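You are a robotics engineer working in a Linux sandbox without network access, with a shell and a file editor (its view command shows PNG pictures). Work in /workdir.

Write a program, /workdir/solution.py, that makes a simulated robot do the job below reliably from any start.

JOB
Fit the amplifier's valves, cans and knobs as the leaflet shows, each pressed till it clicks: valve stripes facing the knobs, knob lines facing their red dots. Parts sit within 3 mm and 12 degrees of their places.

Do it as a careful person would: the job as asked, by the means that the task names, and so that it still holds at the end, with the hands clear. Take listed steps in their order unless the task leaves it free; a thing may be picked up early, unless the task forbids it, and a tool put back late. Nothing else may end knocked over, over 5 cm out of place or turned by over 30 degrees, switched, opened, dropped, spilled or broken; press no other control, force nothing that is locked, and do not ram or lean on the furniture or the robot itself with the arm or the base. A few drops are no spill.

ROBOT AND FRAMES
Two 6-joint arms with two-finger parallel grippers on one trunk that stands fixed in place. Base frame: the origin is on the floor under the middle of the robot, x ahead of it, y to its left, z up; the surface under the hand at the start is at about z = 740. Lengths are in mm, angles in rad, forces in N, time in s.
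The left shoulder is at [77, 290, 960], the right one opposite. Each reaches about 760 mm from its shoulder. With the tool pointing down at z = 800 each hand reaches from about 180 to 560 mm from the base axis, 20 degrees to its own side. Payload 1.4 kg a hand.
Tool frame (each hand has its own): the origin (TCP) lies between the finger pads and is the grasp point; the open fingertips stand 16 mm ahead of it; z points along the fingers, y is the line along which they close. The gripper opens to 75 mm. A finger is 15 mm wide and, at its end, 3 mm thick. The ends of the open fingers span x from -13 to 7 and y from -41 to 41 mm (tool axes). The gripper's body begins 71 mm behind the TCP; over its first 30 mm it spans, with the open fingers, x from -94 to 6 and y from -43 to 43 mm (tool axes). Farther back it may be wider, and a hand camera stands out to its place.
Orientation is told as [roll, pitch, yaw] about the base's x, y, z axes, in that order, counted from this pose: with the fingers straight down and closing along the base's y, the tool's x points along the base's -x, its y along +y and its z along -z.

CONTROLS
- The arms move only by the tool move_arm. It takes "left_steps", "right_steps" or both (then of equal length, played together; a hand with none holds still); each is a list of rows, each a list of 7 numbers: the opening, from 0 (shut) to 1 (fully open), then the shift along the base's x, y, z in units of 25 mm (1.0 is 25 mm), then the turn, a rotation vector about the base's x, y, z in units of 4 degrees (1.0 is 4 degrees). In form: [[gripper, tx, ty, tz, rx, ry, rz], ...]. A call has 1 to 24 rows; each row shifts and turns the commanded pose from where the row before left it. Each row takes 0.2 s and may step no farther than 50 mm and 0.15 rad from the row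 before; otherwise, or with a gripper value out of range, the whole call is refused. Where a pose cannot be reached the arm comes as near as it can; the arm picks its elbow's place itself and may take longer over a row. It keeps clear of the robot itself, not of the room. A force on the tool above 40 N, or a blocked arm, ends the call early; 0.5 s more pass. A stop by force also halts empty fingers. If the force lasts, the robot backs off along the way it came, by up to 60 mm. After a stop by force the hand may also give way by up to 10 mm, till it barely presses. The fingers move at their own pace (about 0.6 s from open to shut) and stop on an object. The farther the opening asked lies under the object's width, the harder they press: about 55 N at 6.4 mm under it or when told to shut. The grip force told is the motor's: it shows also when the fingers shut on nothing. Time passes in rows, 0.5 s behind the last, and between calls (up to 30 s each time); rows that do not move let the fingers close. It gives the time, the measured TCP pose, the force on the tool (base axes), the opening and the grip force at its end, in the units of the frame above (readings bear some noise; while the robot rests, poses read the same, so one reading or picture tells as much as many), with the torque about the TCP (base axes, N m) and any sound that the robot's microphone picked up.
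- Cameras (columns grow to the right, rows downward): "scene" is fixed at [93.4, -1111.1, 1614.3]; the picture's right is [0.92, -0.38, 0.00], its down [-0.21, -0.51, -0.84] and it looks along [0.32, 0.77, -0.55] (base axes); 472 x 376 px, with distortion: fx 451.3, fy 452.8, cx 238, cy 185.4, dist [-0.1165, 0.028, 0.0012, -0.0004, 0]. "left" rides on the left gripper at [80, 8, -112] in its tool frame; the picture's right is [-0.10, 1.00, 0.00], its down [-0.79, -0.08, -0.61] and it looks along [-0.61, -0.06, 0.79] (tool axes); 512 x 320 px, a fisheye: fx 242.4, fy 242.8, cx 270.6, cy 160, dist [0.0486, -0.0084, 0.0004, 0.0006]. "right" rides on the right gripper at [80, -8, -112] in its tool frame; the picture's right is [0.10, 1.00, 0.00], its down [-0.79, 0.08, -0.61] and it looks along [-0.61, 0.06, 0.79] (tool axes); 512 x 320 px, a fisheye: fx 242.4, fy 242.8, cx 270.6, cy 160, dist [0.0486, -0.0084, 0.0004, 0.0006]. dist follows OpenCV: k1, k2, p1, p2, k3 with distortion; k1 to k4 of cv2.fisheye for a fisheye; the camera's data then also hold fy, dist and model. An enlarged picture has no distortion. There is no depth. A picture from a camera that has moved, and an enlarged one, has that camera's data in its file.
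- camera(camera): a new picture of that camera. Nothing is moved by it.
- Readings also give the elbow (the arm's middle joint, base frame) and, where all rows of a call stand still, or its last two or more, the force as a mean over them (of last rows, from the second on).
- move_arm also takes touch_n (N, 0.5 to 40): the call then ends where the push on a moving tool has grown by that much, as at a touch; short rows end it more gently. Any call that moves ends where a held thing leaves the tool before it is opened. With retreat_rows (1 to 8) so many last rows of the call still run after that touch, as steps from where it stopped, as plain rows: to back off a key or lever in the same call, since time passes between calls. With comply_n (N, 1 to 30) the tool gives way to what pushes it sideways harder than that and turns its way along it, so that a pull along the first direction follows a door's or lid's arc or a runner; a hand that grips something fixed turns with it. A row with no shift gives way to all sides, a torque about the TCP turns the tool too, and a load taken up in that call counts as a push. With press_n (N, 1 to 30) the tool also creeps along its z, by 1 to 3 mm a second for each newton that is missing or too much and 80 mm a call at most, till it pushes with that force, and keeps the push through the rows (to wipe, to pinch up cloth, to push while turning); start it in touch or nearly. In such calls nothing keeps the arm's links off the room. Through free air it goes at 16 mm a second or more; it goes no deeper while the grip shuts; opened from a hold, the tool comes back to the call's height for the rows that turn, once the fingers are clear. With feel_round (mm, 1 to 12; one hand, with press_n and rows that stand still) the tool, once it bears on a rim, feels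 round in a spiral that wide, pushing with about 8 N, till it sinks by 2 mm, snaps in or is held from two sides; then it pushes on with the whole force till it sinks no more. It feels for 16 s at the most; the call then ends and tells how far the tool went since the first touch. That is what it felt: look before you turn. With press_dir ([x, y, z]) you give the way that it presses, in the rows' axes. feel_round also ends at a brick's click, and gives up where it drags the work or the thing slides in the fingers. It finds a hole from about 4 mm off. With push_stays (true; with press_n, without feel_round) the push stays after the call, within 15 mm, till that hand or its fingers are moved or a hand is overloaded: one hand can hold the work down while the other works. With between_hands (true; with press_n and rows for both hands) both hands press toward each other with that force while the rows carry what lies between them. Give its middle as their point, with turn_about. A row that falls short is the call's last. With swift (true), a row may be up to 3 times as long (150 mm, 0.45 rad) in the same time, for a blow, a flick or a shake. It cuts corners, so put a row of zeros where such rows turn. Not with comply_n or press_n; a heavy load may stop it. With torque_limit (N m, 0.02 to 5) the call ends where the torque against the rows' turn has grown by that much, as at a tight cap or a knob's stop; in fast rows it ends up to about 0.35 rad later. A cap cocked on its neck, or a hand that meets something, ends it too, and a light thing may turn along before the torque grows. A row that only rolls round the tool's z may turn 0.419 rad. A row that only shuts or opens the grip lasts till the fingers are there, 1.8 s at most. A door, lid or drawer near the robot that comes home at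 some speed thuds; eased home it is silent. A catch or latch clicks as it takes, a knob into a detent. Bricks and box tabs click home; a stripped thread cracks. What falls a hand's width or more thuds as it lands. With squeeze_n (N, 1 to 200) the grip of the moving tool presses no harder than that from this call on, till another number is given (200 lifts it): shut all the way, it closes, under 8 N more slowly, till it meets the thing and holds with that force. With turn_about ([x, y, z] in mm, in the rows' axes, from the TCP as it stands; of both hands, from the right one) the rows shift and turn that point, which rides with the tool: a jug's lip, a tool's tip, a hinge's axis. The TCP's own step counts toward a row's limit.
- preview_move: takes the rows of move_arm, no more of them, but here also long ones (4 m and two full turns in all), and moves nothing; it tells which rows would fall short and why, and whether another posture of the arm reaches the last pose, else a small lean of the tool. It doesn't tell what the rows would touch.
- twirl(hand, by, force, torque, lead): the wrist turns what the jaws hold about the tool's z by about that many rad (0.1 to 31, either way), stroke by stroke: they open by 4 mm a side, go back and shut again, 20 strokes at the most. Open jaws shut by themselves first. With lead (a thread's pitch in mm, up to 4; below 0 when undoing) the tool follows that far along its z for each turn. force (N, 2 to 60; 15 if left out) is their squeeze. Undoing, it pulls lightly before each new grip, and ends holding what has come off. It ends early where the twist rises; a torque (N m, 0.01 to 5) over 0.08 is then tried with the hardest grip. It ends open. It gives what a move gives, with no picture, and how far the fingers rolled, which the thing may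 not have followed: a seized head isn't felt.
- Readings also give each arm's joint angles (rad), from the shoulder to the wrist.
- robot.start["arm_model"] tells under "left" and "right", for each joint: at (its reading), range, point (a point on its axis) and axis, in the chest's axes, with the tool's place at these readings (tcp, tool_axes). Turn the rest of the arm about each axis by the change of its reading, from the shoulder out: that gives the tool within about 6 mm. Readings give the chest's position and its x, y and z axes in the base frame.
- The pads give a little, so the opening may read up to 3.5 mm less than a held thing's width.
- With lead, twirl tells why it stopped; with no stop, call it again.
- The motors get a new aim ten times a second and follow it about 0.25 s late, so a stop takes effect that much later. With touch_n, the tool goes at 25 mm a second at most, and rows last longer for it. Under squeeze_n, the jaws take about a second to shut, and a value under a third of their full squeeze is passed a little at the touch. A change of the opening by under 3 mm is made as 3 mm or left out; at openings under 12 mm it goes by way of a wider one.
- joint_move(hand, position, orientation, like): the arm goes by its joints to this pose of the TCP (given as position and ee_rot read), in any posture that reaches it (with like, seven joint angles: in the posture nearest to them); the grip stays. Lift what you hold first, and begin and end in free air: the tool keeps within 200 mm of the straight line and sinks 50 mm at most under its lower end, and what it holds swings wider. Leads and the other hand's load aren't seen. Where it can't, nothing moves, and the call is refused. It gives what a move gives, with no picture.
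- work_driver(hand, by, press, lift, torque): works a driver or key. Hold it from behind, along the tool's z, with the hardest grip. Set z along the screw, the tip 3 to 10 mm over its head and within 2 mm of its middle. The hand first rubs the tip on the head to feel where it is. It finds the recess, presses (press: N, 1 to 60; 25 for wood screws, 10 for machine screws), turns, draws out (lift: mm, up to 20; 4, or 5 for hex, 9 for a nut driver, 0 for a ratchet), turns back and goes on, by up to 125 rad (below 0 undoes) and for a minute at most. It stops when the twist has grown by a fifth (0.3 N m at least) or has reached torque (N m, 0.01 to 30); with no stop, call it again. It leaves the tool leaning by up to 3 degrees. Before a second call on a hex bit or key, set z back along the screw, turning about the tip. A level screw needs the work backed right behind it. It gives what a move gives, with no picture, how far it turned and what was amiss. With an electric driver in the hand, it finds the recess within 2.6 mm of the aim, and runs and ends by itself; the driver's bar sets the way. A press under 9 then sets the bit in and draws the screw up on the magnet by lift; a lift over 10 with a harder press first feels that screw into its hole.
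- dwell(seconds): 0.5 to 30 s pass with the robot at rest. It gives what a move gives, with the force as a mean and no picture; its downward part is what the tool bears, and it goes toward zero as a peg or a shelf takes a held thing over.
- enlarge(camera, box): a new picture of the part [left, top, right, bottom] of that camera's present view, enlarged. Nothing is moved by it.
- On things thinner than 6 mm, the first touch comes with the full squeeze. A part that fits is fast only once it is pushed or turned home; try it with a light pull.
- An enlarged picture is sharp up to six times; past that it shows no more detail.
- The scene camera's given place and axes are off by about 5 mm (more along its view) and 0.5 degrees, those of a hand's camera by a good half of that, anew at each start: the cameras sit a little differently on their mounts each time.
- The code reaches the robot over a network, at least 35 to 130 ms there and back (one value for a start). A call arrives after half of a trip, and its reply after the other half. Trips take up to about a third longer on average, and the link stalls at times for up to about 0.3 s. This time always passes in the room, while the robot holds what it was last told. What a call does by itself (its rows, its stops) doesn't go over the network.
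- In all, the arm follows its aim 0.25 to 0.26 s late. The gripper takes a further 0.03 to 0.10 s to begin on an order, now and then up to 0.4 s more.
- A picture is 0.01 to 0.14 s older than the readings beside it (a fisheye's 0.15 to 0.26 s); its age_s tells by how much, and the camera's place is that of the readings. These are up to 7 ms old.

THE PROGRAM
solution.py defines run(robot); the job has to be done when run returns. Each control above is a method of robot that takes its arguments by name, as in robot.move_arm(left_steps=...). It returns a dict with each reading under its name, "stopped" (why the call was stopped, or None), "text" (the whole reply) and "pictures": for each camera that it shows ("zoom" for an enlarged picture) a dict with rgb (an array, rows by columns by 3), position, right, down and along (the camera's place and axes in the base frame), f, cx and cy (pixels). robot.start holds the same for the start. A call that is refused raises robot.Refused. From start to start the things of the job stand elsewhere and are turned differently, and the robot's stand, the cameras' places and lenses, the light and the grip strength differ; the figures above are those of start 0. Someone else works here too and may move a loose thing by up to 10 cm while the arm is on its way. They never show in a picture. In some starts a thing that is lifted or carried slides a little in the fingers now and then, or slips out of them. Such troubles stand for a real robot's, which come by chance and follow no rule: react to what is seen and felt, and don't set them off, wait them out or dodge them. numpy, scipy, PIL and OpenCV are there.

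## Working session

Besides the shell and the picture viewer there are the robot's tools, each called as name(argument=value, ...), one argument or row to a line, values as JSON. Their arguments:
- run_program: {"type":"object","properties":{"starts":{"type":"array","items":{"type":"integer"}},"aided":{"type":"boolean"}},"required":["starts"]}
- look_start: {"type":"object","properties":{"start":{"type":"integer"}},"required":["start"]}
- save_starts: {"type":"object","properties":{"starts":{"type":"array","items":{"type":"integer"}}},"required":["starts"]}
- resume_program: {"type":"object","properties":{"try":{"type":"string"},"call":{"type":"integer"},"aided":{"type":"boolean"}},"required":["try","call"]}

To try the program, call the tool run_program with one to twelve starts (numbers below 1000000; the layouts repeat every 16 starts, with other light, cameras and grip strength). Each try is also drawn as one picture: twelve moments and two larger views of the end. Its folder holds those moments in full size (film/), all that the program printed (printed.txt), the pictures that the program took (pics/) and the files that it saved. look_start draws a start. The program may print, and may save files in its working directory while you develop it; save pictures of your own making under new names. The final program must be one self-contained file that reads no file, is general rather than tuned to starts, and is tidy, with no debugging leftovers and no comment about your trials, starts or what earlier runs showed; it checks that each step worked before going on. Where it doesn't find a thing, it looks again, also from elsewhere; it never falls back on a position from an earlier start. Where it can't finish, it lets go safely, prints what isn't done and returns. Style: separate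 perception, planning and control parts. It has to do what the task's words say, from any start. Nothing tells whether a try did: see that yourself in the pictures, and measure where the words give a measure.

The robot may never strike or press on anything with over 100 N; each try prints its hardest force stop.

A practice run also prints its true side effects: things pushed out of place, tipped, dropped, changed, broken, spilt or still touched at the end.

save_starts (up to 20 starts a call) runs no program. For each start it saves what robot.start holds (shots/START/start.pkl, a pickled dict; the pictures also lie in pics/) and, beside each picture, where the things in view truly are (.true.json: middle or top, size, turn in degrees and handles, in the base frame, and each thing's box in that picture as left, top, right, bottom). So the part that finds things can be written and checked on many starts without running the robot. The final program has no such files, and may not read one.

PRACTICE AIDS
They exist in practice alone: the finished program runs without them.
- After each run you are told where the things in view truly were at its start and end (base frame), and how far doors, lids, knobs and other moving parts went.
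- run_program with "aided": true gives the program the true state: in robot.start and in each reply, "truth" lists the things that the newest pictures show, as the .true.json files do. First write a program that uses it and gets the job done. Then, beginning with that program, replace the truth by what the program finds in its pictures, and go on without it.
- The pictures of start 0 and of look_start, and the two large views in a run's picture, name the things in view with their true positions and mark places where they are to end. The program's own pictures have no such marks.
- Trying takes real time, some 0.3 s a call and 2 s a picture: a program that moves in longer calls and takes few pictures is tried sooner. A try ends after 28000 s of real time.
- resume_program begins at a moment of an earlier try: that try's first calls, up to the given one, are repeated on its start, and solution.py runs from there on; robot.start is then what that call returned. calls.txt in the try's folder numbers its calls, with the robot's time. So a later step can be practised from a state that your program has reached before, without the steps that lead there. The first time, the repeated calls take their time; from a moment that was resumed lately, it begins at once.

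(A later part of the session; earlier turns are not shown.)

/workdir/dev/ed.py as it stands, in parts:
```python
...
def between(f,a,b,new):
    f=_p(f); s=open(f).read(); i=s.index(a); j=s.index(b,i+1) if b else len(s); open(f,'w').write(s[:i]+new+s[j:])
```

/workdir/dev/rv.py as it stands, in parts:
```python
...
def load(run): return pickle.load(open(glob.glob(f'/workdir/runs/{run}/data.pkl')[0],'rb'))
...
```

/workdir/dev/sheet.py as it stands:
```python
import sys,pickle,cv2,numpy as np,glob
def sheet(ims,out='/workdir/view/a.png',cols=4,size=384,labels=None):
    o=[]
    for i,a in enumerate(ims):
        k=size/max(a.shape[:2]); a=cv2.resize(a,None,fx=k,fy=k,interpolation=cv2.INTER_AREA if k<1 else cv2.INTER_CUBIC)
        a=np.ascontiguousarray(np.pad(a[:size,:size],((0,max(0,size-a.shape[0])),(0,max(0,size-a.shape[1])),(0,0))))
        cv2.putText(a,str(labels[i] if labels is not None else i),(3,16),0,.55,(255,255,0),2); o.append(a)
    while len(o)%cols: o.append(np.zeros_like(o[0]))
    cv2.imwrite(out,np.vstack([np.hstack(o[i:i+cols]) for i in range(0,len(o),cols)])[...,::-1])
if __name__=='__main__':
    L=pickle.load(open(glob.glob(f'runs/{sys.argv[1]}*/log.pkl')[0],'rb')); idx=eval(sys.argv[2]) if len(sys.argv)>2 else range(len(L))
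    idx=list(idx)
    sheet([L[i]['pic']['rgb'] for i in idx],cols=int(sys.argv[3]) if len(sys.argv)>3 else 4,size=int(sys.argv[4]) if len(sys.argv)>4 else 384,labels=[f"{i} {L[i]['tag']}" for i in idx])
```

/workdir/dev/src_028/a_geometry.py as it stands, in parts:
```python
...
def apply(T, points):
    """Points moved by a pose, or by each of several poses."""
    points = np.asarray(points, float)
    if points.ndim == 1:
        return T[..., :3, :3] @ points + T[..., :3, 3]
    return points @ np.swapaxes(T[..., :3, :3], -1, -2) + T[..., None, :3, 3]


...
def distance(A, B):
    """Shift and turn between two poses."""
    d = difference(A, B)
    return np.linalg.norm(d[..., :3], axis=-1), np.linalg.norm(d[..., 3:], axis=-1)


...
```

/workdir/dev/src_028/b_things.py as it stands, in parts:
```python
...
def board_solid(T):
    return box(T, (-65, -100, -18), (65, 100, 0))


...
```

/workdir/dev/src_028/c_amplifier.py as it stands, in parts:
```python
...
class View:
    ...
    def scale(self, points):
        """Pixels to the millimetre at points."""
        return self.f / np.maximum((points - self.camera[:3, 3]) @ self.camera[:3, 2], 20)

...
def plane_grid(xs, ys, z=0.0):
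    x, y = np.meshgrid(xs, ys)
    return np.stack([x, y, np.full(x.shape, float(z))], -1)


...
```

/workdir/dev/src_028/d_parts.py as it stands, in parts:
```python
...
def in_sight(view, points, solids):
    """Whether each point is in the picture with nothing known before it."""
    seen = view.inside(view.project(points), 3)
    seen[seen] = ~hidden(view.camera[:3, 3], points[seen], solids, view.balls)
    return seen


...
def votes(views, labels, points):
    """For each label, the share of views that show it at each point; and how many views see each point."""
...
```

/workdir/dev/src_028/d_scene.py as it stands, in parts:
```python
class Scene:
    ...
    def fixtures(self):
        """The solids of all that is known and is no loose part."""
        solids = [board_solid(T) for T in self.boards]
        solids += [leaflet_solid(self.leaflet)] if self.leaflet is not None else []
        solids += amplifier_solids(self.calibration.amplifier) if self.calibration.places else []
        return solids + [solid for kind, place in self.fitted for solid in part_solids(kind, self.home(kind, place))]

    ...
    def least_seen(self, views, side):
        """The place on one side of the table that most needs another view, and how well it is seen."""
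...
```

```bash
cd /workdir; cat dev/hook.py; cat dev/t49.py; cat dev/build.py; cat dev/lg.sh; ls runs | tail -30; ls train | wc -l; du -sh train; cat dev/rv.py
```

```text
import pickle, time, traceback, os
cv2.setNumThreads(1)
np.set_printoptions(precision=1,suppress=True,linewidth=200)
ZC={'rect':35,'powe':36,'driv':23,'scre':34.5,'volu':9,'tone':9}
class Cap(BaseException): pass
class G: cap=2000; f=None; views=[]; truth=None; amp=None; fitter=None; depth=0; calls=0; t0=0
def P(*a): print(f"{G.fitter.arms.reply['time'] if G.fitter else 0:6.0f} #{G.calls:<4d}"+' '*G.depth,*a,file=G.f,flush=True)
def note(tr):
    if tr:
        G.truth=tr
        for t in tr:
            if t['name']=='valve amplifier': G.amp=pose(turn(2,t['yaw']*DEG),(*t['centre'][:2],795))
def terr(part,frame=None):
    if not G.truth or G.amp is None or not G.fitter.calibration.places: return ''
    W=G.fitter.calibration.amplifier@inverse(G.amp); c=apply(part.pose,(0,0,ZC[part.kind.name[:4]])); ts=[t for t in G.truth if t['name']==part.kind.name]
    if not ts: return 'unseen'
    t=min(ts,key=lambda t:np.linalg.norm(apply(W,np.array(t['centre'],float))-c)); tilt=np.degrees(np.arccos(np.clip(part.pose[2,2],-1,1))); s=f"err{c-apply(W,np.array(t['centre'],float))} tilt {tilt:.0f}/{t['tilt']:.0f}"
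    if t['tilt']<12 and part.kind.facing: s+=f" roll {wrapped(np.arctan2(part.pose[1,0],part.pose[0,0])-np.arctan2(W[1,0],W[0,0])-part.kind.facing-t['yaw']*DEG)/DEG:.0f}"
    return s
class Bot:
    def __init__(s,r): s.r=r; s.start=r.start; s.Refused=r.Refused; note(r.start.get('truth'))
    def __getattr__(s,n):
        def call(**k):
            if G.fitter and G.fitter.arms.reply['time']>G.cap: raise Cap()
            try: r=getattr(s.r,n)(**k)
            except s.Refused as e: P('REFUSED',n,e); raise
            G.calls+=1
            if n=='enlarge': G.truth=None; note(r.get('truth'))
            else:
                ex=[l for l in r['text'].split('\n') if not l.startswith(('left_','right_','chest','time','stops so far'))and 'joints allow' not in l and l.strip()]
                if ex: P('>>',n,' | '.join(ex)[:300])
            return r
        return call
def spy(cls,name,before=None,after=None):
    old=getattr(cls,name)
    def new(s,*a,**k):
        if before: P(name,before(s,*a,**k))
        G.depth+=1
        try: r=old(s,*a,**k)
        except Trouble as e: G.depth-=1; P(name,'TROUBLE',e); raise
        G.depth-=1
        if after:
            x=after(s,r,*a,**k)
            if x is not None: P(name+':',x)
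        return r
    setattr(cls,name,new)
def fspy(name,after):
    old=globals()[name]
    def new(*a,**k):
        r=old(*a,**k); x=after(r,*a,**k)
        if x is not None: P(name+':',x)
        return r
    globals()[name]=new
def saveview(s,v,hand,target,radius,search=False):
    o=OTHER[hand]; fr=traceback.extract_stack(); tag='/'.join(f.name for f in fr if f.name in ('find_amplifier','scan','examine','sight_in','inspect','hand_over','fit','align','approach','review'))
    G.views.append(dict(jpg=cv2.imencode('.jpg',v.rgb[...,::-1],[cv2.IMWRITE_JPEG_QUALITY,95,cv2.IMWRITE_JPEG_SAMPLING_FACTOR,cv2.IMWRITE_JPEG_SAMPLING_FACTOR_444])[1],tag=tag,f=v.f,centre=v.centre,hand=hand,q=v.q,lag=v.lag,width=v.width,other=(s.arms.joints(o),s.arms.width(o)),truth=G.truth,
      camera=v.camera,on_plate=v.dots>0,dots=v.dots,balls=v.balls,scale=v.scale(target),amp=s.calibration.amplifier if s.calibration.places else None,call=G.calls,held=s.holder and (s.holder,s.part.kind.name,s.grasp.copy(),s.arms.tool(s.holder),id(s.part),s.part.oriented()),fitted=[(k.name,p) for k,p in s.scene.fitted],loose=[(p.kind.name,p.pose.copy(),p.oriented()) for p in s.scene.loose],boards=list(s.scene.boards),leaflet=s.scene.leaflet)); v.index=len(G.views)-1
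def dump(): pickle.dump(dict(views=G.views,cal=(G.fitter.calibration.terms,G.fitter.calibration.places),amp=G.amp),open('data.pkl','wb'))
D6=np.array([1,1,1,57.3,57.3,57.3])
spy(Rig,'look',None,saveview)
_look=Arms.look
def look(s,*a): G.lastcall=G.calls; return _look(s,*a)
Arms.look=look
spy(Rig,'survey',lambda s:'',lambda s,r:f"views {len(G.views)} boards {[b[:2,3] for b in s.scene.boards]} leaf {None if s.scene.leaflet is None else (s.scene.leaflet[:2,3],round(np.arctan2(s.scene.leaflet[1,0],s.scene.leaflet[0,0])/DEG))} "+' '.join(f"{p.kind.name[:2]}{p.middle.round().astype(int)}" for p in s.scene.loose))
spy(Fitter,'examine',lambda s,p,h:f"{p.kind.name} {h} {p.middle}",lambda s,r,p,h:f"v{[v.index for v in r]} {p.middle} {terr(p)} oriented {p.oriented()} n={len(s.scene.loose)}")
fspy('plan_pick',lambda r,room,part,*a:None if r.hand is None or G.depth<2 else f"{r.hand} cost {r.cost:.1f} open {r.opening} way {len(r.way)} z {r.way[-1][:3,2]*10}")
spy(Fitter,'sight_in',None,lambda s,r,h,p,v,way:f"v{len(G.views)-1} shift {r[0,:3,3]-way[0,:3,3]} {terr(p)}")
spy(Fitter,'grip',None,lambda s,r,h,*a:f"width {s.arms.width(h)} miss {s.arms.miss(h,s.shunned[-1])}")
fspy('fit_held',lambda r,kind,T,tool,views,sol,play:f"v{[(v.index,v.hand[0]+str(v.dots)) for v in views]} play {play} d{difference(T@pose(p=kind.middle),r[0]@pose(p=kind.middle))[:5]*D6[:5]} score {r[1]:.2f} sight {r[2]:.2f} {terr(Part(kind,r[0]))}")
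spy(Fitter,'inspect',None,lambda s,r:f"oriented {s.part.oriented(16)} {s.part.odds[np.arange(-16,17)].sum():.2f}")
fspy('plan_meeting',lambda r,*a:f"{r.cost:.1f}")
spy(Fitter,'hand_over',lambda s,m:s.holder,lambda s,r,m:f"width {s.arms.width(s.holder)}")
spy(Fitter,'fit',lambda s,place,home:f"{s.part.kind.name} {s.holder} z {(home@s.grasp)[:3,2]*10} cost {fit_costs(s.rooms_alone()[s.holder],s.part.kind,home,s.grasp[None])[0]:.1f}",lambda s,r,*a:dump())
_slide=Arms.slide
def slide(s,hand,T,*a):
    _slide(s,hand,T,*a); F=G.fitter; fr=traceback.extract_stack()[-2]
    if fr.name=='let_in':
        tip=apply(inverse(F.grasp),-F.part.kind.rim/2*UP); G.steps.append(f"({(T@inverse(F.grasp))[2,3]-795:.0f}: z{F.height():.1f} {-s.miss(hand,T,tip)[:2]})")
Arms.slide=slide; G.steps=[]
def steps(): s=' '.join(G.steps); G.steps=[]; return s
spy(Fitter,'let_in',None,lambda s,r,home:f"{r} {steps()}")
spy(Arms,'push',None,lambda s,r,h,f:f"{f:.0f}N z {G.fitter.height():.1f}")
spy(Rig,'review',lambda s:''); spy(Fitter,'approach',None,lambda s,r,home:f'anchor {r and (r.index,r.dots)}'); spy(Fitter,'pick_up',lambda *a:''); spy(Fitter,'put_down',lambda *a:''); spy(Fitter,'recover',lambda *a:''); spy(Fitter,'choose'); spy(Fitter,'bring_home')
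_init=Fitter.__init__
def init(s,robot): _init(s,robot); G.fitter=s
Fitter.__init__=init
_run=run
def run(robot):
    G.f=open('out.txt','w'); G.t0=time.process_time()
    try: _run(Bot(robot))
    except Cap: print('CAP',len(G.fitter.scene.fitted))
    except Exception: P(traceback.format_exc()); print('CRASH',traceback.format_exc().splitlines()[-1])
    P('cpu',round(time.process_time()-G.t0),'views',len(G.views)); dump()
"""survey detection offline: python t49.py runs..."""
from rv import *
LAY=pickle.load(open('/workdir/dev/layouts.pkl','rb')); AMPS=pickle.load(open('/workdir/dev/amps.pkl','rb'))
for run in sys.argv[1:]:
    D=load(run); S=Scene(); cal=S.calibration; cal.terms,cal.places=D['cal']; V=[]; t=time.time()
    for d in D['views']:
        if d['tag'] not in('find_amplifier','scan'): break
        v=mk(d); v.slack=1.5; v.move_to(cal.camera(v)); V.append(v)
    S.map(V); L=LAY[int(run.split('start')[1])%16]; W=cal.amplifier@inverse(L['amp']); ps=[Part(KN[n],W@T) for n,T,*_ in L['parts']]
    print(run,len(V),'leaf',None if S.leaflet is None else difference(W@L['leaf'],S.leaflet)[[0,1,5]]*[1,1,57],'boards',[float(min(np.linalg.norm((W@b)[:3,3]-x[:3,3]) for b in L['boards']).round(1)) for x in S.boards],
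      'MISSED',[(p.kind.name,p.middle.round()) for p in ps if not any(q.kind is p.kind and np.linalg.norm(q.middle-p.middle)<15 for q in S.loose)],'FALSE',[(p.kind.name,p.middle.round()) for p in S.loose if not any(q.kind is p.kind and np.linalg.norm(q.middle-p.middle)<15 for q in ps)],round(time.time()-t))
import glob,sys
parts=[open(f).read().strip('\n') for f in sorted(glob.glob('/workdir/src/*.py'))]
s='\n\n\n'.join(parts)+'\n'
if len(sys.argv)>1: s+='\n\n'+open('/workdir/dev/hook.py').read()+''.join(open(f'/workdir/dev/{a}.py').read() for a in sys.argv[2:])
open('/workdir/solution.py','w').write(s); compile(s,'solution.py','exec'); print(len(s),s.count('\n'))
#!/bin/bash
cut -c1-${W:-170} /workdir/runs/$1/out.txt | grep -v "^ *File\|^  *\^\|^    [a-z]" | grep -v ">> [a-z_]* stops so far: [0-9]*$" | grep -v "pick_up $\|recover $" | sed 's/  */ /g'
017_start42
017_start44
017_start45
017_start46
017_start47
017_start59
018_start11
018_start5
019_start0
019_start11
019_start2
019_start5
020_start11
021_start11
022_start11
022_start5
023_start11
023_start5
024_start0
024_start11
024_start2
024_start5
025_start0
026_start0
026_start5
027_start0
028_start69
028_start75
029_start69
029_start75
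20
205M	train
"""python dev/rv.py RUN "idx" [cols size mode]"""
import os; os.environ['OMP_NUM_THREADS']=os.environ['OPENBLAS_NUM_THREADS']='1'
from lib import *
from t26 import painted
import glob
KN={k.name:k for k in KINDS}; seg=Segmenter(); ZC={'rect':35,'powe':36,'driv':23,'scre':34.5,'volu':9,'tone':9}
def load(run): return pickle.load(open(glob.glob(f'/workdir/runs/{run}/data.pkl')[0],'rb'))
def mk(d,labels=True):
    v=View(dict(rgb=np.ascontiguousarray(cv2.imdecode(d['jpg'],1)[...,::-1]),f=d['f'],cx=d['centre'][0],cy=d['centre'][1]),d['camera']); v.balls=d['balls']; v.hand=d['hand']; v.on_plate=d['on_plate']; v.dots=d.get('dots',12*v.on_plate); v.q,v.lag=d['q'],d['lag']; v.d=d
    if labels: v.labels=seg(v.rgb,d['scale'])
    return v
def wire(v,kind,T,im,col):
    for cloud,label,side in outlines_of(kind):
        if side==0 or label==TOP:
            P,N=hull_points(v,T,cloud,2.5 if side==0 else 1.5)
            for p in v.project(apply(T,P)): cv2.circle(im,tuple(int(a*16) for a in np.clip(p,-999,999)),16,col,-1,cv2.LINE_AA,4)
if __name__=='__main__':
    D=load(sys.argv[1]); idx=list(eval(sys.argv[2])); mode=sys.argv[5] if len(sys.argv)>5 else 'p'; ims=[]
    for i in idx:
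        d=D['views'][i]; v=mk(d); g=(255*(v.rgb/255.)**.7).astype(np.uint8); im=painted(g,v.labels) if 'p' in mode else g
        if 'w' in mode:
            if d['held']: wire(v,KN[d['held'][1]],d['held'][3]@inverse(d['held'][2]),im,(255,255,0))
            for n,T,_ in d['loose']:
                if v.scale(T[:3,3])<6: wire(v,KN[n],T,im,(0,255,0))
        ims.append(im)
    sheet(ims,cols=int(sys.argv[3]) if len(sys.argv)>3 else 4,size=int(sys.argv[4]) if len(sys.argv)>4 else 384,labels=[f"{i} {D['views'][i]['hand'][0]} {D['views'][i]['tag'].split('/')[-1]}" for i in idx])
```

```bash
cd /workdir; cat dev/net.py; cat dev/label6.py; cat dev/compare.py 2>/dev/null; ls train
```

```text
import os; os.environ['OMP_NUM_THREADS']=os.environ['OPENBLAS_NUM_THREADS']='1'
import numpy as np, cv2, pickle, glob, sys, time
from scipy.linalg.blas import sgemm
cv2.setNumThreads(1); F=np.float32
# (kernel, in, out)
SH=[(3,12,24),(3,24,24),(1,96,32),(3,32,32),(1,128,32),(3,32,32),(1,128,32),(3,32,32),(3,32,32),(3,32,32),(3,32,24),(3,24,24),(1,24,13)]
def init(rng):
    P=[]
    for i,(k,c,o) in enumerate(SH): P+=[(rng.normal(size=(k*k*c,o))*np.sqrt(1/(k*k*c))*(.2 if i==12 else 1)).astype(F),np.zeros(o,F),np.ones(o,F)]
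    P[-2][:]=[2,0,0]+[-2]*7+[-3,-3,-5]; return P
def fold(x): *B,H,W,C=x.shape; return x.reshape(-1,H//2,2,W//2,2,C).transpose(0,1,3,2,4,5).reshape(*B,H//2,W//2,4*C)
def unfold(x): B,H,W,C=x.shape; return x.reshape(B,H,W,2,2,C//4).transpose(0,1,3,2,4,5).reshape(B,2*H,2*W,C//4)
def up(x): return np.array([cv2.resize(a,None,fx=2,fy=2,interpolation=cv2.INTER_LINEAR) for a in x])
def upT(g): return np.array([cv2.sepFilter2D(a,-1,F([.25,.75,.75,.25]),F([.25,.75,.75,.25]),anchor=(1,1),borderType=cv2.BORDER_REPLICATE)[::2,::2] for a in g])
def padflat(x):
    H,W,C=x.shape; p=np.zeros((H+3,W+2,C),F); p[1:H+1,1:W+1]=x; return p.reshape(-1,C)
def conv3(p,H,W,w):
    n=H*(W+2); o=None
    for t in range(9):
        s=(t//3)*(W+2)+t%3; o=sgemm(1.,w[t].T,p[s:s+n].T) if o is None else sgemm(1.,w[t].T,p[s:s+n].T,1.,o,overwrite_c=1)
    return o.T.reshape(H,W+2,-1)[:,:W]
def csum(x): x=x.reshape(-1,x.shape[-1]*x.shape[-2]); return np.ones(len(x),F)@x
def cmean(x): return csum(x).reshape(x.shape[-2:]).sum(0)/F(x.size//x.shape[-1])
def cdot(a,b): s=a.shape; return np.einsum('ij,ij->j',a.reshape(-1,s[-1]*s[-2]),b.reshape(-1,s[-1]*s[-2])).reshape(s[-2:]).sum(0)/F(a.size//s[-1])
def row(v,x): return np.ascontiguousarray(np.broadcast_to(v.astype(F),x.shape[-2:]))
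def fwd(P,x,tape):
    def L(i,x):
        k,c,o=SH[i]; B,H,W,_=x.shape; w,beta,gam=P[3*i:3*i+3]
        if k==3: p=[padflat(a) for a in x]; z=np.array([conv3(a,H,W,w.reshape(9,c,o)) for a in p])
        else: p=x.reshape(-1,c); z=(p@w).reshape(B,H,W,o)
        if i==12: tape[i]=(p,); return z+beta
        m=cmean(z); z-=row(m,z); v=cdot(z,z); s=1/np.sqrt(v+F(1e-4)); y=z*row(s*gam,z); y+=row(beta,z); np.maximum(y,0,out=y); tape[i]=(p,z,y,s,m,v); return y
    a=L(0,fold(x)); a=a+L(1,a); b=L(2,fold(a)); b=b+L(3,b); c=L(4,fold(b)); c=c+L(5,c); d=L(6,fold(c)); d=d+L(7,d); d=d+L(8,d)
    c=c+up(d); c=c+L(9,c); b=L(10,b+up(c)); a=a+up(b); a=a+L(11,a); return L(12,a)
def bwd(P,tape,g):
    G=[p*0 for p in P]
    def B(i,g,need=True):
        k,c,o=SH[i]; p=tape[i][0]; Bn,H,W,_=g.shape; w,beta,gam=P[3*i:3*i+3]; n=F(Bn*H*W)
        if i==12: G[3*i+1]=cmean(g)*n
        else:
            _,z,y,s,_,_=tape[i]; g=g*(y>0); m=cmean(g); d=cdot(g,z)*s; G[3*i+1]=m*n; G[3*i+2]=d*n; g-=row(m,g); z*=row(d*s,g); g-=z; g*=row(s*gam,g)
        if k==1: g2=g.reshape(-1,o); G[3*i]=p.T@g2; return (g2@w.T).reshape(Bn,H,W,c)
        Gw=G[3*i].reshape(9,c,o); wT=np.ascontiguousarray(w.reshape(9,c,o)[::-1].transpose(0,2,1)); out=[]; n=H*(W+2)
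        for a,pp in zip(g,p):
            q=padflat(a); g2=q[W+3:W+3+n]
            for t in range(9): s=(t//3)*(W+2)+t%3; Gw[t]+=pp[s:s+n].T@g2
            if need: out.append(conv3(q,H,W,wT))
        return np.array(out)
    a=B(12,g); a=a+B(11,a); b=B(10,upT(a)); c=upT(b); c=c+B(9,c); d=upT(c); d=d+B(8,d); d=d+B(7,d)
    c=c+unfold(B(6,d)); c=c+B(5,c); b=b+unfold(B(4,c)); b=b+B(3,b); a=a+unfold(B(2,b)); a=a+B(1,a); B(0,a,False); return G
def folded(P,S):
    Q=[]
    for i in range(13):
        w,b,g=P[3*i:3*i+3]
        if i<12: m,v=S[i][0],S[i][1]-S[i][0]**2; k=g/np.sqrt(v+1e-4); w,b=w*k,b-m*k
        Q+=[w.astype(F),b.astype(F)]
    return Q
MIX=F([[.4,3,1.5],[.4,-3,1.5],[.4,0,-3]])
def prep(rgb): return (np.log(rgb+F(12))-F(4.5))@MIX
def probs(y):
    e=np.exp(y[...,:10]-y[...,:10].max(-1,keepdims=True)); return np.concatenate([e/e.sum(-1,keepdims=True),1/(1+np.exp(-np.clip(y[...,10:],-30,30)))],-1)
N=160; EYE=np.zeros((256,10),F); EYE[:10]=np.eye(10)
def crops(d,rng,n,at=None):
    rgb=cv2.imdecode(d['jpg'],1); lab=cv2.imdecode(d['lab'],1); out=[]
    for _ in range(n):
        if d['parts'] and rng.random()<.62:
            w=np.array([min(p[2],2.5)*(1.5 if p[3]>7 else 1) for p in d['parts']]); x,y,s,_=d['parts'][rng.choice(len(w),p=w/w.sum())]; c=np.array([x,y]); jit=40
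        else: c=rng.uniform(40,472,2); s=d['scale']; jit=0
        if at is not None: c,s,jit=at[0],at[1],25
        k=min((rng.uniform(1.9,2.5) if rng.random()<.5 else np.exp(rng.uniform(np.log(.8),np.log(2.3))))/s,rng.uniform(.9,1.3)); k=max(k,.33); c=np.clip(c+rng.normal(size=2)*jit/k*.7,50/k,511-50/k)
        a=rng.uniform(0,6.283); R=np.array([[np.cos(a),-np.sin(a)],[np.sin(a),np.cos(a)]])@np.diag([rng.choice([-1,1]),1])/k; M=np.c_[R,c-R@[N/2-.5]*1 if False else c-R@np.full(2,N/2-.5)]
        src=cv2.GaussianBlur(rgb,(0,0),.4/k) if k<.75 else rgb
        im=cv2.warpAffine(src,M,(N,N),flags=cv2.INTER_LINEAR|cv2.WARP_INVERSE_MAP,borderMode=cv2.BORDER_REPLICATE).astype(F); l=cv2.warpAffine(lab,M,(N,N),flags=cv2.INTER_NEAREST|cv2.WARP_INVERSE_MAP,borderValue=(255,8,0))
        if rng.random()<.3: im=cv2.GaussianBlur(im,(0,0),rng.uniform(.4,1.1))
        g=im.mean(-1,keepdims=True); im=np.maximum(g+(im-g)*F(np.exp(rng.normal()*.12)),0); im=110*(im/110)**F(np.exp(rng.normal()*.12))*np.exp(rng.normal()*.25+rng.normal(size=3)*[.05,.025,.06]).astype(F)
        if rng.random()<.3: im*=np.exp(cv2.resize(rng.normal(size=(4,4)).astype(F),(N,N),interpolation=cv2.INTER_CUBIC)*.2)[...,None]
        if rng.random()<.4: im+=cv2.GaussianBlur(rng.standard_normal((N,N,3),F),(0,0),rng.uniform(.3,1))*rng.uniform(0,7)
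        out.append((np.clip(im,0,255).astype(np.uint8),l,d,(c,s)))
    return out
def loss(y,l):
    L,A=l[...,0],l[...,1]; half=lambda m:cv2.resize(m,(N//2,N//2),interpolation=cv2.INTER_AREA)
    f=fold(L[...,None]); t=(EYE[f[...,0]]+EYE[f[...,1]]+EYE[f[...,2]]+EYE[f[...,3]])*F(.25); ok=half((L!=255).astype(F))>.99
    part=t[...,3:].sum(-1); w=ok*(F(.8)+F(1.2)*(cv2.dilate(part,np.ones((7,7),np.uint8))>0)+F(2)*(cv2.dilate(t[...,8:].sum(-1),np.ones((5,5),np.uint8))>0)).astype(F)
    ta=half(np.stack([A&1,A>>1&1,A>>2&1],-1).astype(F)); wa=np.stack([w,w,w*(half((A>>3&1).astype(F))==0)*F(3)],-1); p=probs(y)
    g=np.concatenate([(p[...,:10]-t)*w[...,None],(p[...,10:]-ta)*wa],-1)/F(N*N/4)
    return g,np.array([-(w*(t*np.log(p[...,:10]+1e-7)).sum(-1)).mean(),*(wa*(p[...,10:]-ta)**2).mean((0,1))])
def ortho(G):
    X=G/(np.linalg.norm(G)+1e-9)
    for _ in range(5): A=X.T@X; X=3.4445*X+X@(-4.775*A+2.0315*A@A)
    return X
def worker(pipe,seed):
    rng=np.random.default_rng(seed); buf=[]; hard=[]; run=1.
    while True:
        while len(buf)<200:
            if len(hard)>50 and rng.random()<.5: d,at=hard.pop(rng.integers(len(hard))); buf+=crops(d,rng,1,at)
            else: buf+=crops(D[rng.integers(len(D))],rng,3)
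        C=[buf.pop(rng.integers(len(buf))) for _ in range(8)]; P=pipe.recv(); tape={}; y=fwd(P,np.array([prep(c[0]) for c in C]),tape); g,ls=zip(*[loss(a,c[1]) for a,c in zip(y,C)])
        for c,l in zip(C,ls):
            run*=1.002 if l[0]>run else .9995
            if l[0]>run and len(hard)<400: hard.append(c[2:])
        S=[np.array([tape[i][4],tape[i][5]+tape[i][4]**2]) for i in range(12)]; pipe.send((bwd(P,tape,np.array(g,F)),np.mean(ls,0),S))
if __name__=='__main__':
    import multiprocessing as mp
    out,steps,lr=sys.argv[1],int(sys.argv[2]),float(sys.argv[3]); rng=np.random.default_rng(int(time.time())); P=pickle.load(open(sys.argv[4]+'.raw','rb')) if len(sys.argv)>4 else init(rng)
    D=[d for f in sorted(glob.glob('/workdir/train/*.pkl')) for d in pickle.load(open(f,'rb'))]; print(len(D),sum(p.size for p in P),flush=True); pipes=[]
    for k in range(2): a,b=mp.Pipe(); mp.Process(target=worker,args=(b,rng.integers(1e9)),daemon=True).start(); pipes.append(a)
    M=[p*0 for p in P]; V=[p*0 for p in P]; acc=0; t0=time.time(); S=None
    for it in range(1,steps+1):
        for a in pipes: a.send(P)
        R=[a.recv() for a in pipes]; G=[a+b for a,b in zip(R[0][0],R[1][0])]; acc=acc+(R[0][1]+R[1][1])/2; s=[(a+b)/2 for a,b in zip(R[0][2],R[1][2])]; S=s if S is None else [.985*a+.015*b for a,b in zip(S,s)]
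        r=lr*max(min(it/100,1,(1-(it+150)/steps)/.75),0); nrm=np.sqrt(sum((g*g).sum() for g in G)); run=nrm if it==1 else .98*run+.02*min(nrm,2*run); k=min(1,1.3*run/nrm)
        for i,(p,g,m,v) in enumerate(zip(P,G,M,V)):
            g=g*F(k); m*=.92; m+=.08*g
            if p.ndim==2 and i<36: p*=1-r*.03; p-=r*ortho(.92*m+.08*g)
            else: v*=.99; v+=.01*g*g; p-=r*.3*m/(np.sqrt(v/(1-.99**it))+1e-8)
        if it%500==0: print(it,round(time.time()-t0),(acc/500).round(4),flush=True); acc=0; pickle.dump(P,open(out+'.raw','wb')); pickle.dump(folded(P,S),open(out,'wb'))
from labelkit import *
def zc(kind): return np.array([0,0,ZC[kind.name[:4]]])
def rolled(T,ref): return along_axis(T[:3,2],T[:3,3],ref[:3,0])
def find_mark(kind,items):
    P=np.array([mark_profile(kind,T,v,sol) for T,v,sol in items]+[np.full(360,np.nan)]); n=np.sum(~np.isnan(P),0); m=np.nansum(np.clip(P,-.1,.5),0)/(n+1.); a=np.argmax(ndimage.gaussian_filter1d(m,2,mode='wrap')); return a*DEG,m[a],n[a],P[:-1],n
def prepare(p):
    D=pickle.load(open(p,'rb')); cal=Calibration(); cal.terms,cal.places=D['cal']; amp=cal.amplifier
    A=min(AMPS.values(),key=lambda A:np.linalg.norm(A-D['amp'])); W=amp@inverse(A); L=min(LAY.values(),key=lambda L:np.linalg.norm(L['amp']-D['amp'])); V=[]
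    for i,d in enumerate(D['views']):
        if d['amp'] is None or not d['truth']: continue
        v=mk(d,False); v.i=i; v.width=d['width']; old=v.camera; v.move_to(amp@inverse(d['amp'])@old if v.on_plate else cal.camera(v)); v.M=v.camera@inverse(old); v.slack=.3 if v.on_plate else 1.5
        own=np.linalg.norm(apply(inverse(v.camera),v.balls[0][:70])-apply(inverse(cal.mount(v.hand)),hand_balls(v.hand,v.width)[:70,:3]),axis=1).max()
        v.things=[(KN[t['name']],apply(W,np.array(t['centre'],float)),t['tilt'],t['yaw']*DEG+np.arctan2(W[1,0],W[0,0])) for t in d['truth'] if t['name'] in KN]; v.held=None; v.parts=[]; v.blank=[]
        if d['held']:
            h,n,g,tool,pid,ok=d['held']; kind=KN[n]; tool=v.camera@inverse(cal.mount(h)) if h==v.hand else v.M@tool if not v.on_plate else amp@inverse(d['amp'])@tool; c=apply(tool@inverse(g),zc(kind))
            ts=[t for t in v.things if t[0] is kind and np.linalg.norm(t[1]-c)<30]
            if ts: t=min(ts,key=lambda t:np.linalg.norm(t[1]-c)); v.things=[u for u in v.things if u is not t]; v.held=(h,kind,g,tool,pid,t)
        V.append(v)
    return D,cal,amp,W,L,V
def do(p,keep=.5,out=True):
    D,cal,amp,W,L,V=prepare(p); boards=[W@b for b in L['boards']]; leaf=W@L['leaf']; base=amplifier_solids(amp)+[board_solid(b) for b in boards]; rng=np.random.default_rng(0); inst=[]; log=[]
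    for v in V:
        for kind,c,tilt,yaw in v.things:
            o=next((o for o in inst if o['kind'] is kind and np.linalg.norm(o['c']-c)<2 and abs(o['tilt']-tilt)<3 and abs(wrapped(o['yaw']-yaw))<.1),None)
            if o is None: o=dict(kind=kind,c=c,tilt=tilt,yaw=yaw,views=[]); inst.append(o)
            o['views'].append(v)
    for o in inst:
        kind,c=o['kind'],o['c']; homes=[seat(kind,pl,amp) for pl in kind.places]; T=[T for T in homes if np.linalg.norm(apply(T,zc(kind))-c)<2.5]; o['home']=bool(T); o['mark']=0. if T or kind is CAN or o['tilt']>177 else None
        if not T and o['tilt']<3: T=[pose(turn(2,o['yaw']+(kind.facing or 0)),c-zc(kind))]; o['mark']=0.
        T=T or [W@T for n,T in L['parts'] if n==kind.name and np.linalg.norm(apply(W@T,zc(kind))-c)<3.5 and abs(np.arccos(np.clip(T[2,2],-1,1))/DEG-o['tilt'])<5]
        if not T:
            T=[T for v in o['views'] for n,T,_ in v.d['loose'] if n==kind.name and np.linalg.norm(apply(T,zc(kind))-c)<7 and abs(np.arccos(np.clip(T[2,2],-1,1))/DEG-o['tilt'])<8]; T=[shifted(T[-1],c-apply(T[-1],zc(kind)))] if T else []
        o['T']=T[0] if T else None
    def sol(v,me=None): return base+[s for o in inst if o is not me and o['T'] is not None and any(u is v for u in o['views']) for s in part_solids(o['kind'],o['T'])[-2:]]
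    for o in inst:
        kind=o['kind']
        if o['T'] is None or o['home']: continue
        vs=sorted([v for v in o['views'] if v.inside(v.project(o['c']),40) and v.scale(o['c'])>1.1],key=lambda v:-min(v.scale(o['c']),3))[:8]
        if len(vs)>=3:
            T0=o['T']; sh=np.array([shift_search(v,kind,T0,sol(v,o),5)[0]/v.scale(o['c']) for v in vs]); up=o['tilt']<3 or o['tilt']>177
            o['T'],s,sh,per=fit_part(kind,T0,vs,{k:sol(v,o) for k,v in enumerate(vs)},lambda T:np.r_[(apply(T,zc(kind))-o['c'])/[3,3,1.5],(T[2,2]-np.cos(o['tilt']*DEG))/.02,T[:2,2]/.005*up,difference(T0,T)[3:5]/.05],(1.2,1,.7,.6,.5),sh)
            if o['mark'] is None:
                a,m,n,_,_=find_mark(kind,[(o['T'],turned(v,s*v.scale(o['c'])),sol(v,o)) for v,s in zip(vs,sh)])
                o['mark']=a if m>.18 and n>=2 else 'low' if kind.is_valve and (m<.1 or (o['T'][:3,:3]@turn(2,a))[2,0]<.2) else None
    periods=[]
    for v in V:
        if v.held:
            if not periods or periods[-1][-1].held[0]!=v.held[0] or periods[-1][-1].held[4]!=v.held[4] or v.i-periods[-1][-1].i>3 or distance(periods[-1][-1].held[2],v.held[2])[0]>60: periods.append([])
            periods[-1].append(v)
    count={}
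    for vs in periods:
        h,kind=vs[0].held[:2]; count[kind]=count.get(kind,0)+1
        if count[kind]>8 and rng.random()>keep:
            for v in vs: v.skip=True
            continue
        cand=[inverse(v.held[3])@(v.M@v.d['oracle'] if v.hand==h or not v.on_plate else amp@inverse(v.d['amp'])@v.d['oracle']) if 'oracle' in v.d else inverse(v.held[2]) for v in vs]; vs_=vs[:14]
        mid=np.median([apply(T,kind.middle) for T in cand],0); ax=unit(np.median([T[:3,2] for T in cand],0)); G=along_axis(ax,mid,cand[-1][:3,0])@pose(p=-kind.middle); G0=G
        for v in vs: v.slack=.4 if v.hand==h else 1 if v.on_plate else 2.5
        sols={k:sol(v) for k,v in enumerate(vs_)}; fr=[v.held[3] for v in vs_]; sh=np.array([shift_search(v,kind,f@G,sols[k],2 if v.hand==h else 6)[0]/v.scale(apply(f@G,kind.middle)) for k,(v,f) in enumerate(zip(vs_,fr))])
        G,s,sh,per=fit_part(kind,G,vs_,sols,near_pose(kind,G0,3,.06),(1.4,1,.7,.6,.5,.4),sh,fr); items=[]
        for v,C in zip(vs,cand):
            so=sol(v); res=[(shift_search(v,kind,v.held[3]@X,so,2 if v.hand==h else 6),v.held[3]@X,b) for X,b in ((G,.03),(rolled(C,G),0))]; (s_,val,share),T,_=max(res,key=lambda r:r[0][1]+r[2])
            near=np.linalg.norm(apply(T,zc(kind))-v.held[5][1])<7; v.hp=[kind,T,s_,val>.42 and share>.2 and near,None]; v.val=val
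            if not near: v.skip=True
            if val>.33 and kind is not CAN: items.append((T,turned(v,s_),so))
        tr=[wrapped(v.held[5][3]+kind.facing-np.arctan2(v.hp[1][1,0],v.hp[1][0,0])) for v in vs if v.held[5][2]<10 and kind.facing]; a,m,n,P,_=find_mark(kind,items)
        mark=0. if kind is CAN else a if m>.17 and n>=2 or m>.22 else None
        if tr:
            t=np.angle(np.mean(np.exp(1j*np.array(tr)))); mark=a if m>.12 and abs(wrapped(a-t))<.1 else t
        for v in vs:
            v.hp[4]=mark
            if mark is not None and kind is not CAN and v.val>.33:
                pr=mark_profile(kind,v.hp[1],turned(v,v.hp[2]),sol(v)); k=(int(round(mark/DEG))+np.arange(-9,10))%360; w=np.nan_to_num(pr[k],nan=-1); j=np.argmax(w)
                if w[j]>.25 and 0<j<18 and w[j-1]>-1 and w[j+1]>-1: v.hp[4]=k[j]*DEG
        log.append(f"{kind.name[:2]}{h[0]}{len(vs)} s{s:.2f} m{m:.2f}/{n}"+(f" t{wrapped(a-t)/DEG:.0f}" if tr else ''))
    outs=[]; kept=[]
    for v in V:
        if getattr(v,'skip',False): continue
        if sum(u.hand==v.hand and bool(u.held)==bool(v.held) and len(u.d['fitted'])==len(v.d['fitted']) and np.all(distance(u.camera,v.camera)<np.array([25,.1])) for u in kept)>=2: continue
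        parts=[]; blank=[]; kept.append(v)
        for o in inst:
            if not any(u is v for u in o['views']): continue
            if o['T'] is None: blank.append(o); continue
            c=apply(o['T'],o['kind'].middle); s,val,share=shift_search(v,o['kind'],o['T'],sol(v,o)+(part_solids(v.hp[0],v.hp[1]) if v.held else []),1.2 if o['home'] and v.on_plate else 5) if v.inside(v.project(c),-40*v.scale(c)) and .55<v.scale(c)<12 else (np.zeros(2),0,0)
            sure=val>.42 and share>.25; parts.append([o['kind'],o['T'],s*sure,sure or (o['home'] and v.on_plate),o['mark']])
        good=[p[2] for p in parts if p[3]]; med=np.median(good,0) if good and not v.on_plate else np.zeros(2)
        for q in parts: q[2]=q[2]-med if q[3] else 0*med
        w=turned(v,med); n=70
        B=v.balls[0].copy(); B[:n]=apply(w.camera@inverse(v.camera),B[:n]); B[n:]=apply(w.camera@inverse(turned(v,v.hp[2]).camera if v.held and v.held[0]!=v.hand else v.camera),B[n:]); w.balls=(B,v.balls[1])
        if v.held: parts.append([v.hp[0],v.hp[1],v.hp[2]-med,v.hp[3],v.hp[4]])
        Lb,A=render(w,amp,boards,leaf,parts)
        for o in blank: m=poly(w,o['c']+all_axes(60)*(o['kind'].top*.6+12)); Lb[m]=255; A[m]=8
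        outs.append(pack(v,Lb,A,[(apply(q[1],q[0].middle),CLS[q[0].name]) for q in parts+parts[-1:]*2*bool(v.held)])); outs[-1]['src']=(p.split('/')[-2],v.i,bool(v.held)); v.blurs={}; v.rgb=None
    print(p,len(outs),'inst',len(inst),'blank',sum(o['T'] is None for o in inst),' | '.join(log)*('-v' in sys.argv),flush=True)
    pickle.dump(outs,open(f"/workdir/train/{p.split('/')[-2]}.pkl",'wb'))
if __name__=='__main__':
    from multiprocessing import Pool
    Pool(2,maxtasksperchild=1).map(do,sorted(glob.glob(sys.argv[1])),1)

AMPS=pickle.load(open('/workdir/dev/amps.pkl','rb'))
def true_frame():
    A=min(AMPS.values(),key=lambda A:np.linalg.norm(A[:3]-G.amp[:3])); return G.fitter.calibration.amplifier@inverse(A if np.linalg.norm(A-G.amp)<3 else G.amp)
def true_of(kind,T):
    W=true_frame(); c=apply(T,(0,0,ZC[kind.name[:4]])); ts=[t for t in G.truth or [] if t['name']==kind.name]
    if not ts: return None
    t=min(ts,key=lambda t:np.linalg.norm(apply(W,np.array(t['centre'],float))-c)); return apply(W,np.array(t['centre'],float)),t['tilt']*DEG,t['yaw']*DEG+np.arctan2(W[1,0],W[0,0])
def oracle_fit(kind,T,tool,views,solids,play):
    tr=true_of(kind,T); zc=(0,0,ZC[kind.name[:4]])
    if tr is None or np.linalg.norm(tr[0]-apply(T,zc))>45: return T,0.,1.
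    c,tilt,yaw=tr; T0=T; s=1. if any(v.dots for v in views) and len(views)>1 else 2.
    def prior(M,k=1):
        p=inverse(tool)@M; return np.r_[(apply(M,zc)-c)/s*k,(np.arccos(np.clip(M[2,2],-1,1))-tilt)/.015*k if tilt>.03 else 0,M[:2,2]/.015*k*(tilt<=.03),near_pose(kind,T0,3,.08)(M),apply(p,kind.middle)[1]/1.5,p[1,2]/.04]
    T=nudged(T,least_squares(lambda x:prior(nudged(T0,x)),np.zeros(6),x_scale=[1,1,1,.02,.02,.02]).x); T1=T
    T,share,_,per=fit_part(kind,T,views,solids,lambda M:prior(M,2),(1.4,1,.7,.5,.4,.4))
    for v in views: G.views[v.index]['oracle']=T
    return T,share,1.
_real=fit_held
def fit_held(kind,T,tool,views,solids,play):
    r=_real(kind,T,tool,views,solids,play); o=oracle_fit(kind,r[0] if r[1]>.5 else T,tool,views,solids,play)
    if o[1]: d=(r[0]-o[0])[:3]; P('  vs edges: foot',d@(0,0,-7*kind.is_valve,1),'axis',d[:,2]/DEG,f'{o[1]:.2f}')
    return r
_read_mark=read_mark
def read_mark(part,views,solids):
    _read_mark(part,views,solids); tr=true_of(part.kind,part.pose)
    if part.kind.facing and tr and tr[1]<.3 and np.linalg.norm(tr[0]-part.middle)<16:
        d=wrapped(tr[2]+part.kind.facing-np.arctan2(part.pose[1,0],part.pose[0,0]))
        if abs(d)>6*DEG and part.oriented(16): P('mark was off',round(d/DEG),part.kind.name)
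LAY=pickle.load(open('/workdir/dev/layouts.pkl','rb')); KN={k.name:k for k in KINDS}
_map=Scene.map
def smap(s,views):
    _map(s,views)
    if not s.fitted and G.amp is not None:
        L=min(LAY.values(),key=lambda L:np.linalg.norm(L['amp']-G.amp)); W=true_frame()
        P('leaf err',None if s.leaflet is None else difference(W@L['leaf'],s.leaflet)[[0,1,5]]*[1,1,57],'boards',[float(min(np.linalg.norm((W@b)[:3,3]-x[:3,3]) for b in L['boards']).round(1)) for x in s.boards])
        ps=[Part(KN[n],W@T) for n,T,*_ in L['parts']]
        for p in ps:
            if not any(q.kind is p.kind and np.linalg.norm(q.middle-p.middle)<15 for q in s.loose): P('MISSED',p.kind.name,p.middle)
        for p in s.loose:
            if not any(q.kind is p.kind and np.linalg.norm(q.middle-p.middle)<15 for q in ps): P('FALSE',p.kind.name,p.middle)
Scene.map=smap
016_start32.pkl
016_start33.pkl
016_start34.pkl
016_start35.pkl
016_start36.pkl
016_start37.pkl
016_start38.pkl
016_start39.pkl
017_start40.pkl
017_start41.pkl
017_start42.pkl
017_start44.pkl
017_start45.pkl
017_start46.pkl
017_start47.pkl
017_start59.pkl
024_start0.pkl
024_start11.pkl
024_start2.pkl
024_start5.pkl
```

```bash
cd /workdir/dev; cat > t51.py <<'E'
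from lib import *
LAY=pickle.load(open('/workdir/dev/layouts.pkl','rb'))
for k,L in sorted(LAY.items()):
    A=L['amp']; print(k,'amp',A[:2,3].round(),round(np.degrees(np.arctan2(A[1,0],A[0,0]))),'boards',[(b[:2,3].round().astype(int).tolist(),round(np.degrees(np.arctan2(b[1,0],b[0,0])))) for b in L['boards']], 'offboard', [(n[:4],apply(T,(0,0,10)).round().astype(int).tolist()) for n,T in L['parts'] if min(board_solid(b).distance(apply(T,(0,0,10))*[1,1,0]+[0,0,750]) for b in L['boards'])>5])
E
python t51.py; cat ../runs/028_start69/out.txt | cut -c1-300 | head -30;  cat ../runs/028_start75/out.txt | cut -c1-300 | head -30
```

```text
0 amp [447. -80.] 176 boards [([525, 170], -90), ([507, -312], -88)] offboard [('powe', [597, 279, 755]), ('powe', [630, -432, 755])]
1 amp [523.  10.] -87 boards [([525, 270], -90), ([525, -230], -90)] offboard [('rect', [655, 250, 756]), ('powe', [383, 379, 755]), ('powe', [615, -328, 755]), ('driv', [519, -362, 756])]
2 amp [441.   1.] -3 boards [([491, 237], -101), ([506, -273], -94)] offboard [('rect', [673, 212, 757]), ('powe', [721, -370, 755]), ('scre', [688, -214, 762]), ('volu', [558, -173, 748]), ('tone', [345, -314, 748])]
3 amp [462.  79.] -87 boards [([524, 323], -87), ([559, -187], -89)] offboard [('rect', [641, 324, 756]), ('driv', [381, 357, 755])]
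4 amp [448.  38.] -4 boards [([525, 270], -90), ([522, -227], -90)] offboard [('rect', [645, 321, 755]), ('driv', [400, 358, 756]), ('driv', [376, -213, 755]), ('tone', [411, 238, 750]), ('volu', [612, -149, 759]), ('tone', [442, -339, 748])]
5 amp [496.  12.] 173 boards [([508, 240], -108), ([525, -280], -90)] offboard [('powe', [382, -257, 755]), ('driv', [545, -390, 755]), ('tone', [471, -402, 748])]
6 amp [523. -87.] -90 boards [([537, 184], -98), ([523, -342], -85)] offboard [('powe', [619, 288, 755])]
7 amp [443. 106.] 3 boards [([525, -114], -92), ([521, 351], -92)] offboard [('rect', [646, 334, 756]), ('powe', [567, 520, 755]), ('powe', [649, -228, 755]), ('driv', [534, 442, 764]), ('scre', [528, -12, 761]), ('tone', [381, 340, 748]), ('volu', [644, -81, 750]), ('tone', [410, -166, 750])]
8 amp [451.  36.] 1 boards [([525, 320], -90), ([525, -180], -90)] offboard [('rect', [648, 275, 757]), ('powe', [427, 452, 755]), ('powe', [384, -193, 755]), ('driv', [340, 360, 756]), ('scre', [699, -166, 761]), ('tone', [372, 259, 748]), ('tone', [442, -289, 752])]
9 amp [484. -32.] -13 boards [([515, 219], -87), ([525, -291], -92)] offboard [('powe', [657, 258, 756]), ('driv', [525, 304, 755]), ('scre', [702, -257, 762]), ('volu', [373, -248, 748])]
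10 amp [465.  12.] -24 boards [([525, 270], -90), ([525, -230], -90)] offboard [('powe', [754, 311, 755]), ('tone', [468, 157, 748])]
11 amp [510.  17.] -4 boards [([525, 220], -90), ([522, -274], -90)] offboard [('driv', [483, -384, 756])]
12 amp [519.  28.] -3 boards [([550, 280], -76), ([575, -230], -90)] offboard [('rect', [697, 323, 756]), ('powe', [697, -339, 755]), ('driv', [466, 370, 755]), ('scre', [605, -139, 780]), ('tone', [449, 220, 750]), ('tone', [475, -306, 750])]
13 amp [432.   1.] -15 boards [([525, 270], -90), ([496, -239], -93)] offboard [('rect', [684, 207, 757]), ('powe', [599, 376, 755]), ('powe', [695, -297, 755]), ('driv', [500, 353, 755]), ('scre', [702, 275, 762]), ('scre', [389, -209, 780]), ('tone', [371, -291, 752])]
14 amp [525. 120.] -90 boards [([533, -130], -85), ([525, 370], -90)] offboard [('powe', [649, 420, 756]), ('driv', [459, 477, 755]), ('tone', [458, -267, 752])]
15 amp [490.  44.] 7 boards [([549, 296], -97), ([544, -175], -90)] offboard [('rect', [724, 308, 756]), ('powe', [768, 315, 755]), ('powe', [539, -319, 755]), ('driv', [481, 400, 756]), ('scre', [472, 165, 799])]
     0 #0     survey 
    10 #10     retook 8 [30. 26. 88. 53. 88. 88.]
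    22 #20     retook 8 [  30.   28.   94.   29.   67. -104.]
    31 #29     retook 8 [ 29.  35.  80.  49.  72. -42.]
    41 #38     retook 8 [ 37.  54.  47.  72. 114.  99.]
    56 #49     retook 8 [  50.   57.   47.   68.  117. -112.]
    64 #58     retook 8 [  16.   38.   73.   51.   56. -104.]
    74 #67     retook 8 [ -0.  35.  92.  59. 127. -98.]
    82 #76     retook 8 [ -28.   53.   55.   29.   61. -110.]
    98 #89     retook 8 [  7.  37.  74.  52. 104.  88.]
   106 #98     retook 8 [24. 34. 83. 16. 93. 66.]
   115 #107    retook 8 [-13.  18. 103.  68.  67. -88.]
   124 #116    retook 8 [ -26.   34.   89.   11.   60. -110.]
   133 #125    retook 8 [-47.  37.  78.  76.  50. -80.]
   146 #137    retook 8 [ 17.  28.  77.  43. 103. -44.]
   176 #155    retook 8 [ 48.  44.  64.  52. 125. 111.]
   189 #162    retook 3 [  27.   44.   67.   49.   54. -109.]
   210 #172    retook 3 [ 13.  27.  92.  79.  89. 112.]
   235 #183    mark was off 11 rectifier valve
   235 #183    leaf err [ 2.1  6.9 -0.1] boards [2.5, 3.8]
   235 #183    MISSED driver valve [ 551.7 -410.   754.8]
   235 #183    MISSED tone knob [454.5 287.3 767. ]
   235 #183    MISSED volume knob [ 589.4 -255.2  767. ]
   235 #183    MISSED tone knob [ 477.9 -401.8  749. ]
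   235 #183    FALSE screening can [ 544.6 -308.9  776.7]
   274 #192    retook 3 [  23.   57.   52.   26.  108. -109.]
   295 #203    retook 3 [  23.   58.   45.   35.  118. -112.]
   311 #216    retook 8 [ 25.  52.  64.  18. 129. 104.]
   326 #228    retook 8 [-18.  29.  89.  42. 102.  39.]
   326 #228    mark was off 12 rectifier valve
     0 #0     survey 
    10 #10     retook 8 [13. 32. 95. 24. 48. 66.]
    18 #19     retook 8 [ 43.  44.  59.  54. 113. 106.]
    31 #29     retook 8 [  25.   44.   66.   51.   67. -112.]
    45 #40     retook 8 [ 18.  54.  48.  82.  65. 112.]
    59 #51     retook 8 [ 20.  48.  51.  77.  53. -51.]
    68 #60     retook 8 [-18.  42.  72.  80. 100. -54.]
    78 #70     retook 8 [-10.  41.  70.  52. 117.  91.]
    87 #80     retook 8 [ 17.  41.  66.  69. 112.  44.]
    96 #89     retook 8 [-4. 33. 89. 28. 73. 95.]
   104 #98     retook 8 [29. 41. 71. 16. 97. 69.]
   114 #107    retook 8 [  7.   4. 119.  60.  78. -53.]
   129 #120    retook 8 [-29.  41.  71.  49.  76. 111.]
   137 #129    retook 8 [-3. 35. 73. 47. 90. 82.]
   148 #139    retook 8 [ 46.  61.  48.  31. 134. -71.]
   155 #148    retook 8 [ 52.  53.  73.  -4. 142. -97.]
   179 #163    retook 8 [ 29.  34.  80.  35.  81. -49.]
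   196 #176    retook 8 [ 36.  53.  44.  61.  79. -96.]
   203 #182    retook 5 [23. 47. 66. 46. 49. -4.]
   225 #197    retook 8 [ -30.   47.   79.   -3.   61. -103.]
   232 #201    >> move_arm right hand out of reach, approached as far as the arm can: row 18 (row 18: the arm would meet the robot's body; short by 18.0 mm and 0.0 rad)
   253 #211    mark was off 14 tone knob
   253 #211    leaf err [ 4.9  4.2 -0.5] boards [2.8, 2.0]
   253 #211    MISSED driver valve [522.  259.5 788. ]
   290 #224    retook 8 [ 20.  55.  59.   8.  79. -82.]
   309 #237    retook 8 [ 17.  55.  53.  30.  79. -96.]
   322 #244    retook 3 [  17.   51.   67.   12.   79. -101.]
   335 #248    cpu 38 views 38
```

```bash
cd /workdir/dev; cat ed.py; cat > e1.py <<'E'
from ed import *
between('d_scene.py','    def least_seen(',None,'''    def least_seen(self, views, side):
        """The place on one side of the table that most needs another view, and how well it is seen.
        Places near a board count for more, as the parts lie there."""
        cells = plane_grid(np.arange(330, 800, 30.0), side * np.arange(0, 560, 30.0), 765)
        solids = self.fixtures()
        seen = sum((in_sight(view, cells, solids) * np.minimum(view.scale(cells) / 1.3, 1)**2 for view in views), 0 * cells[..., 0])
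        covered = np.min([solid.distance(cells) for solid in solids if solid.half[2] > 20], 0) < 25
        near_board = ndimage.gaussian_filter(votes(views, [BOARD], cells)[0][0], 2.5, mode="constant")
        need = ndimage.gaussian_filter(np.exp(-seen) * ~covered * np.clip(near_board / 0.1, 0.08, 1), 2, mode="constant")
        k = np.unravel_index(np.argmax(need), need.shape)
        return cells[k], -np.log(need[k] + 1e-9)
''')
E
```

```text
def _p(f): return f if '/' in f else '/workdir/src/'+f+'.py'
def sub(f,a,b,n=1):
    f=_p(f); s=open(f).read(); assert s.count(a)>=1,(f,a); assert n!=1 or s.count(a)==1,('many',f,a); open(f,'w').write(s.replace(a,b))
def between(f,a,b,new):
    f=_p(f); s=open(f).read(); i=s.index(a); j=s.index(b,i+1) if b else len(s); open(f,'w').write(s[:i]+new+s[j:])
```

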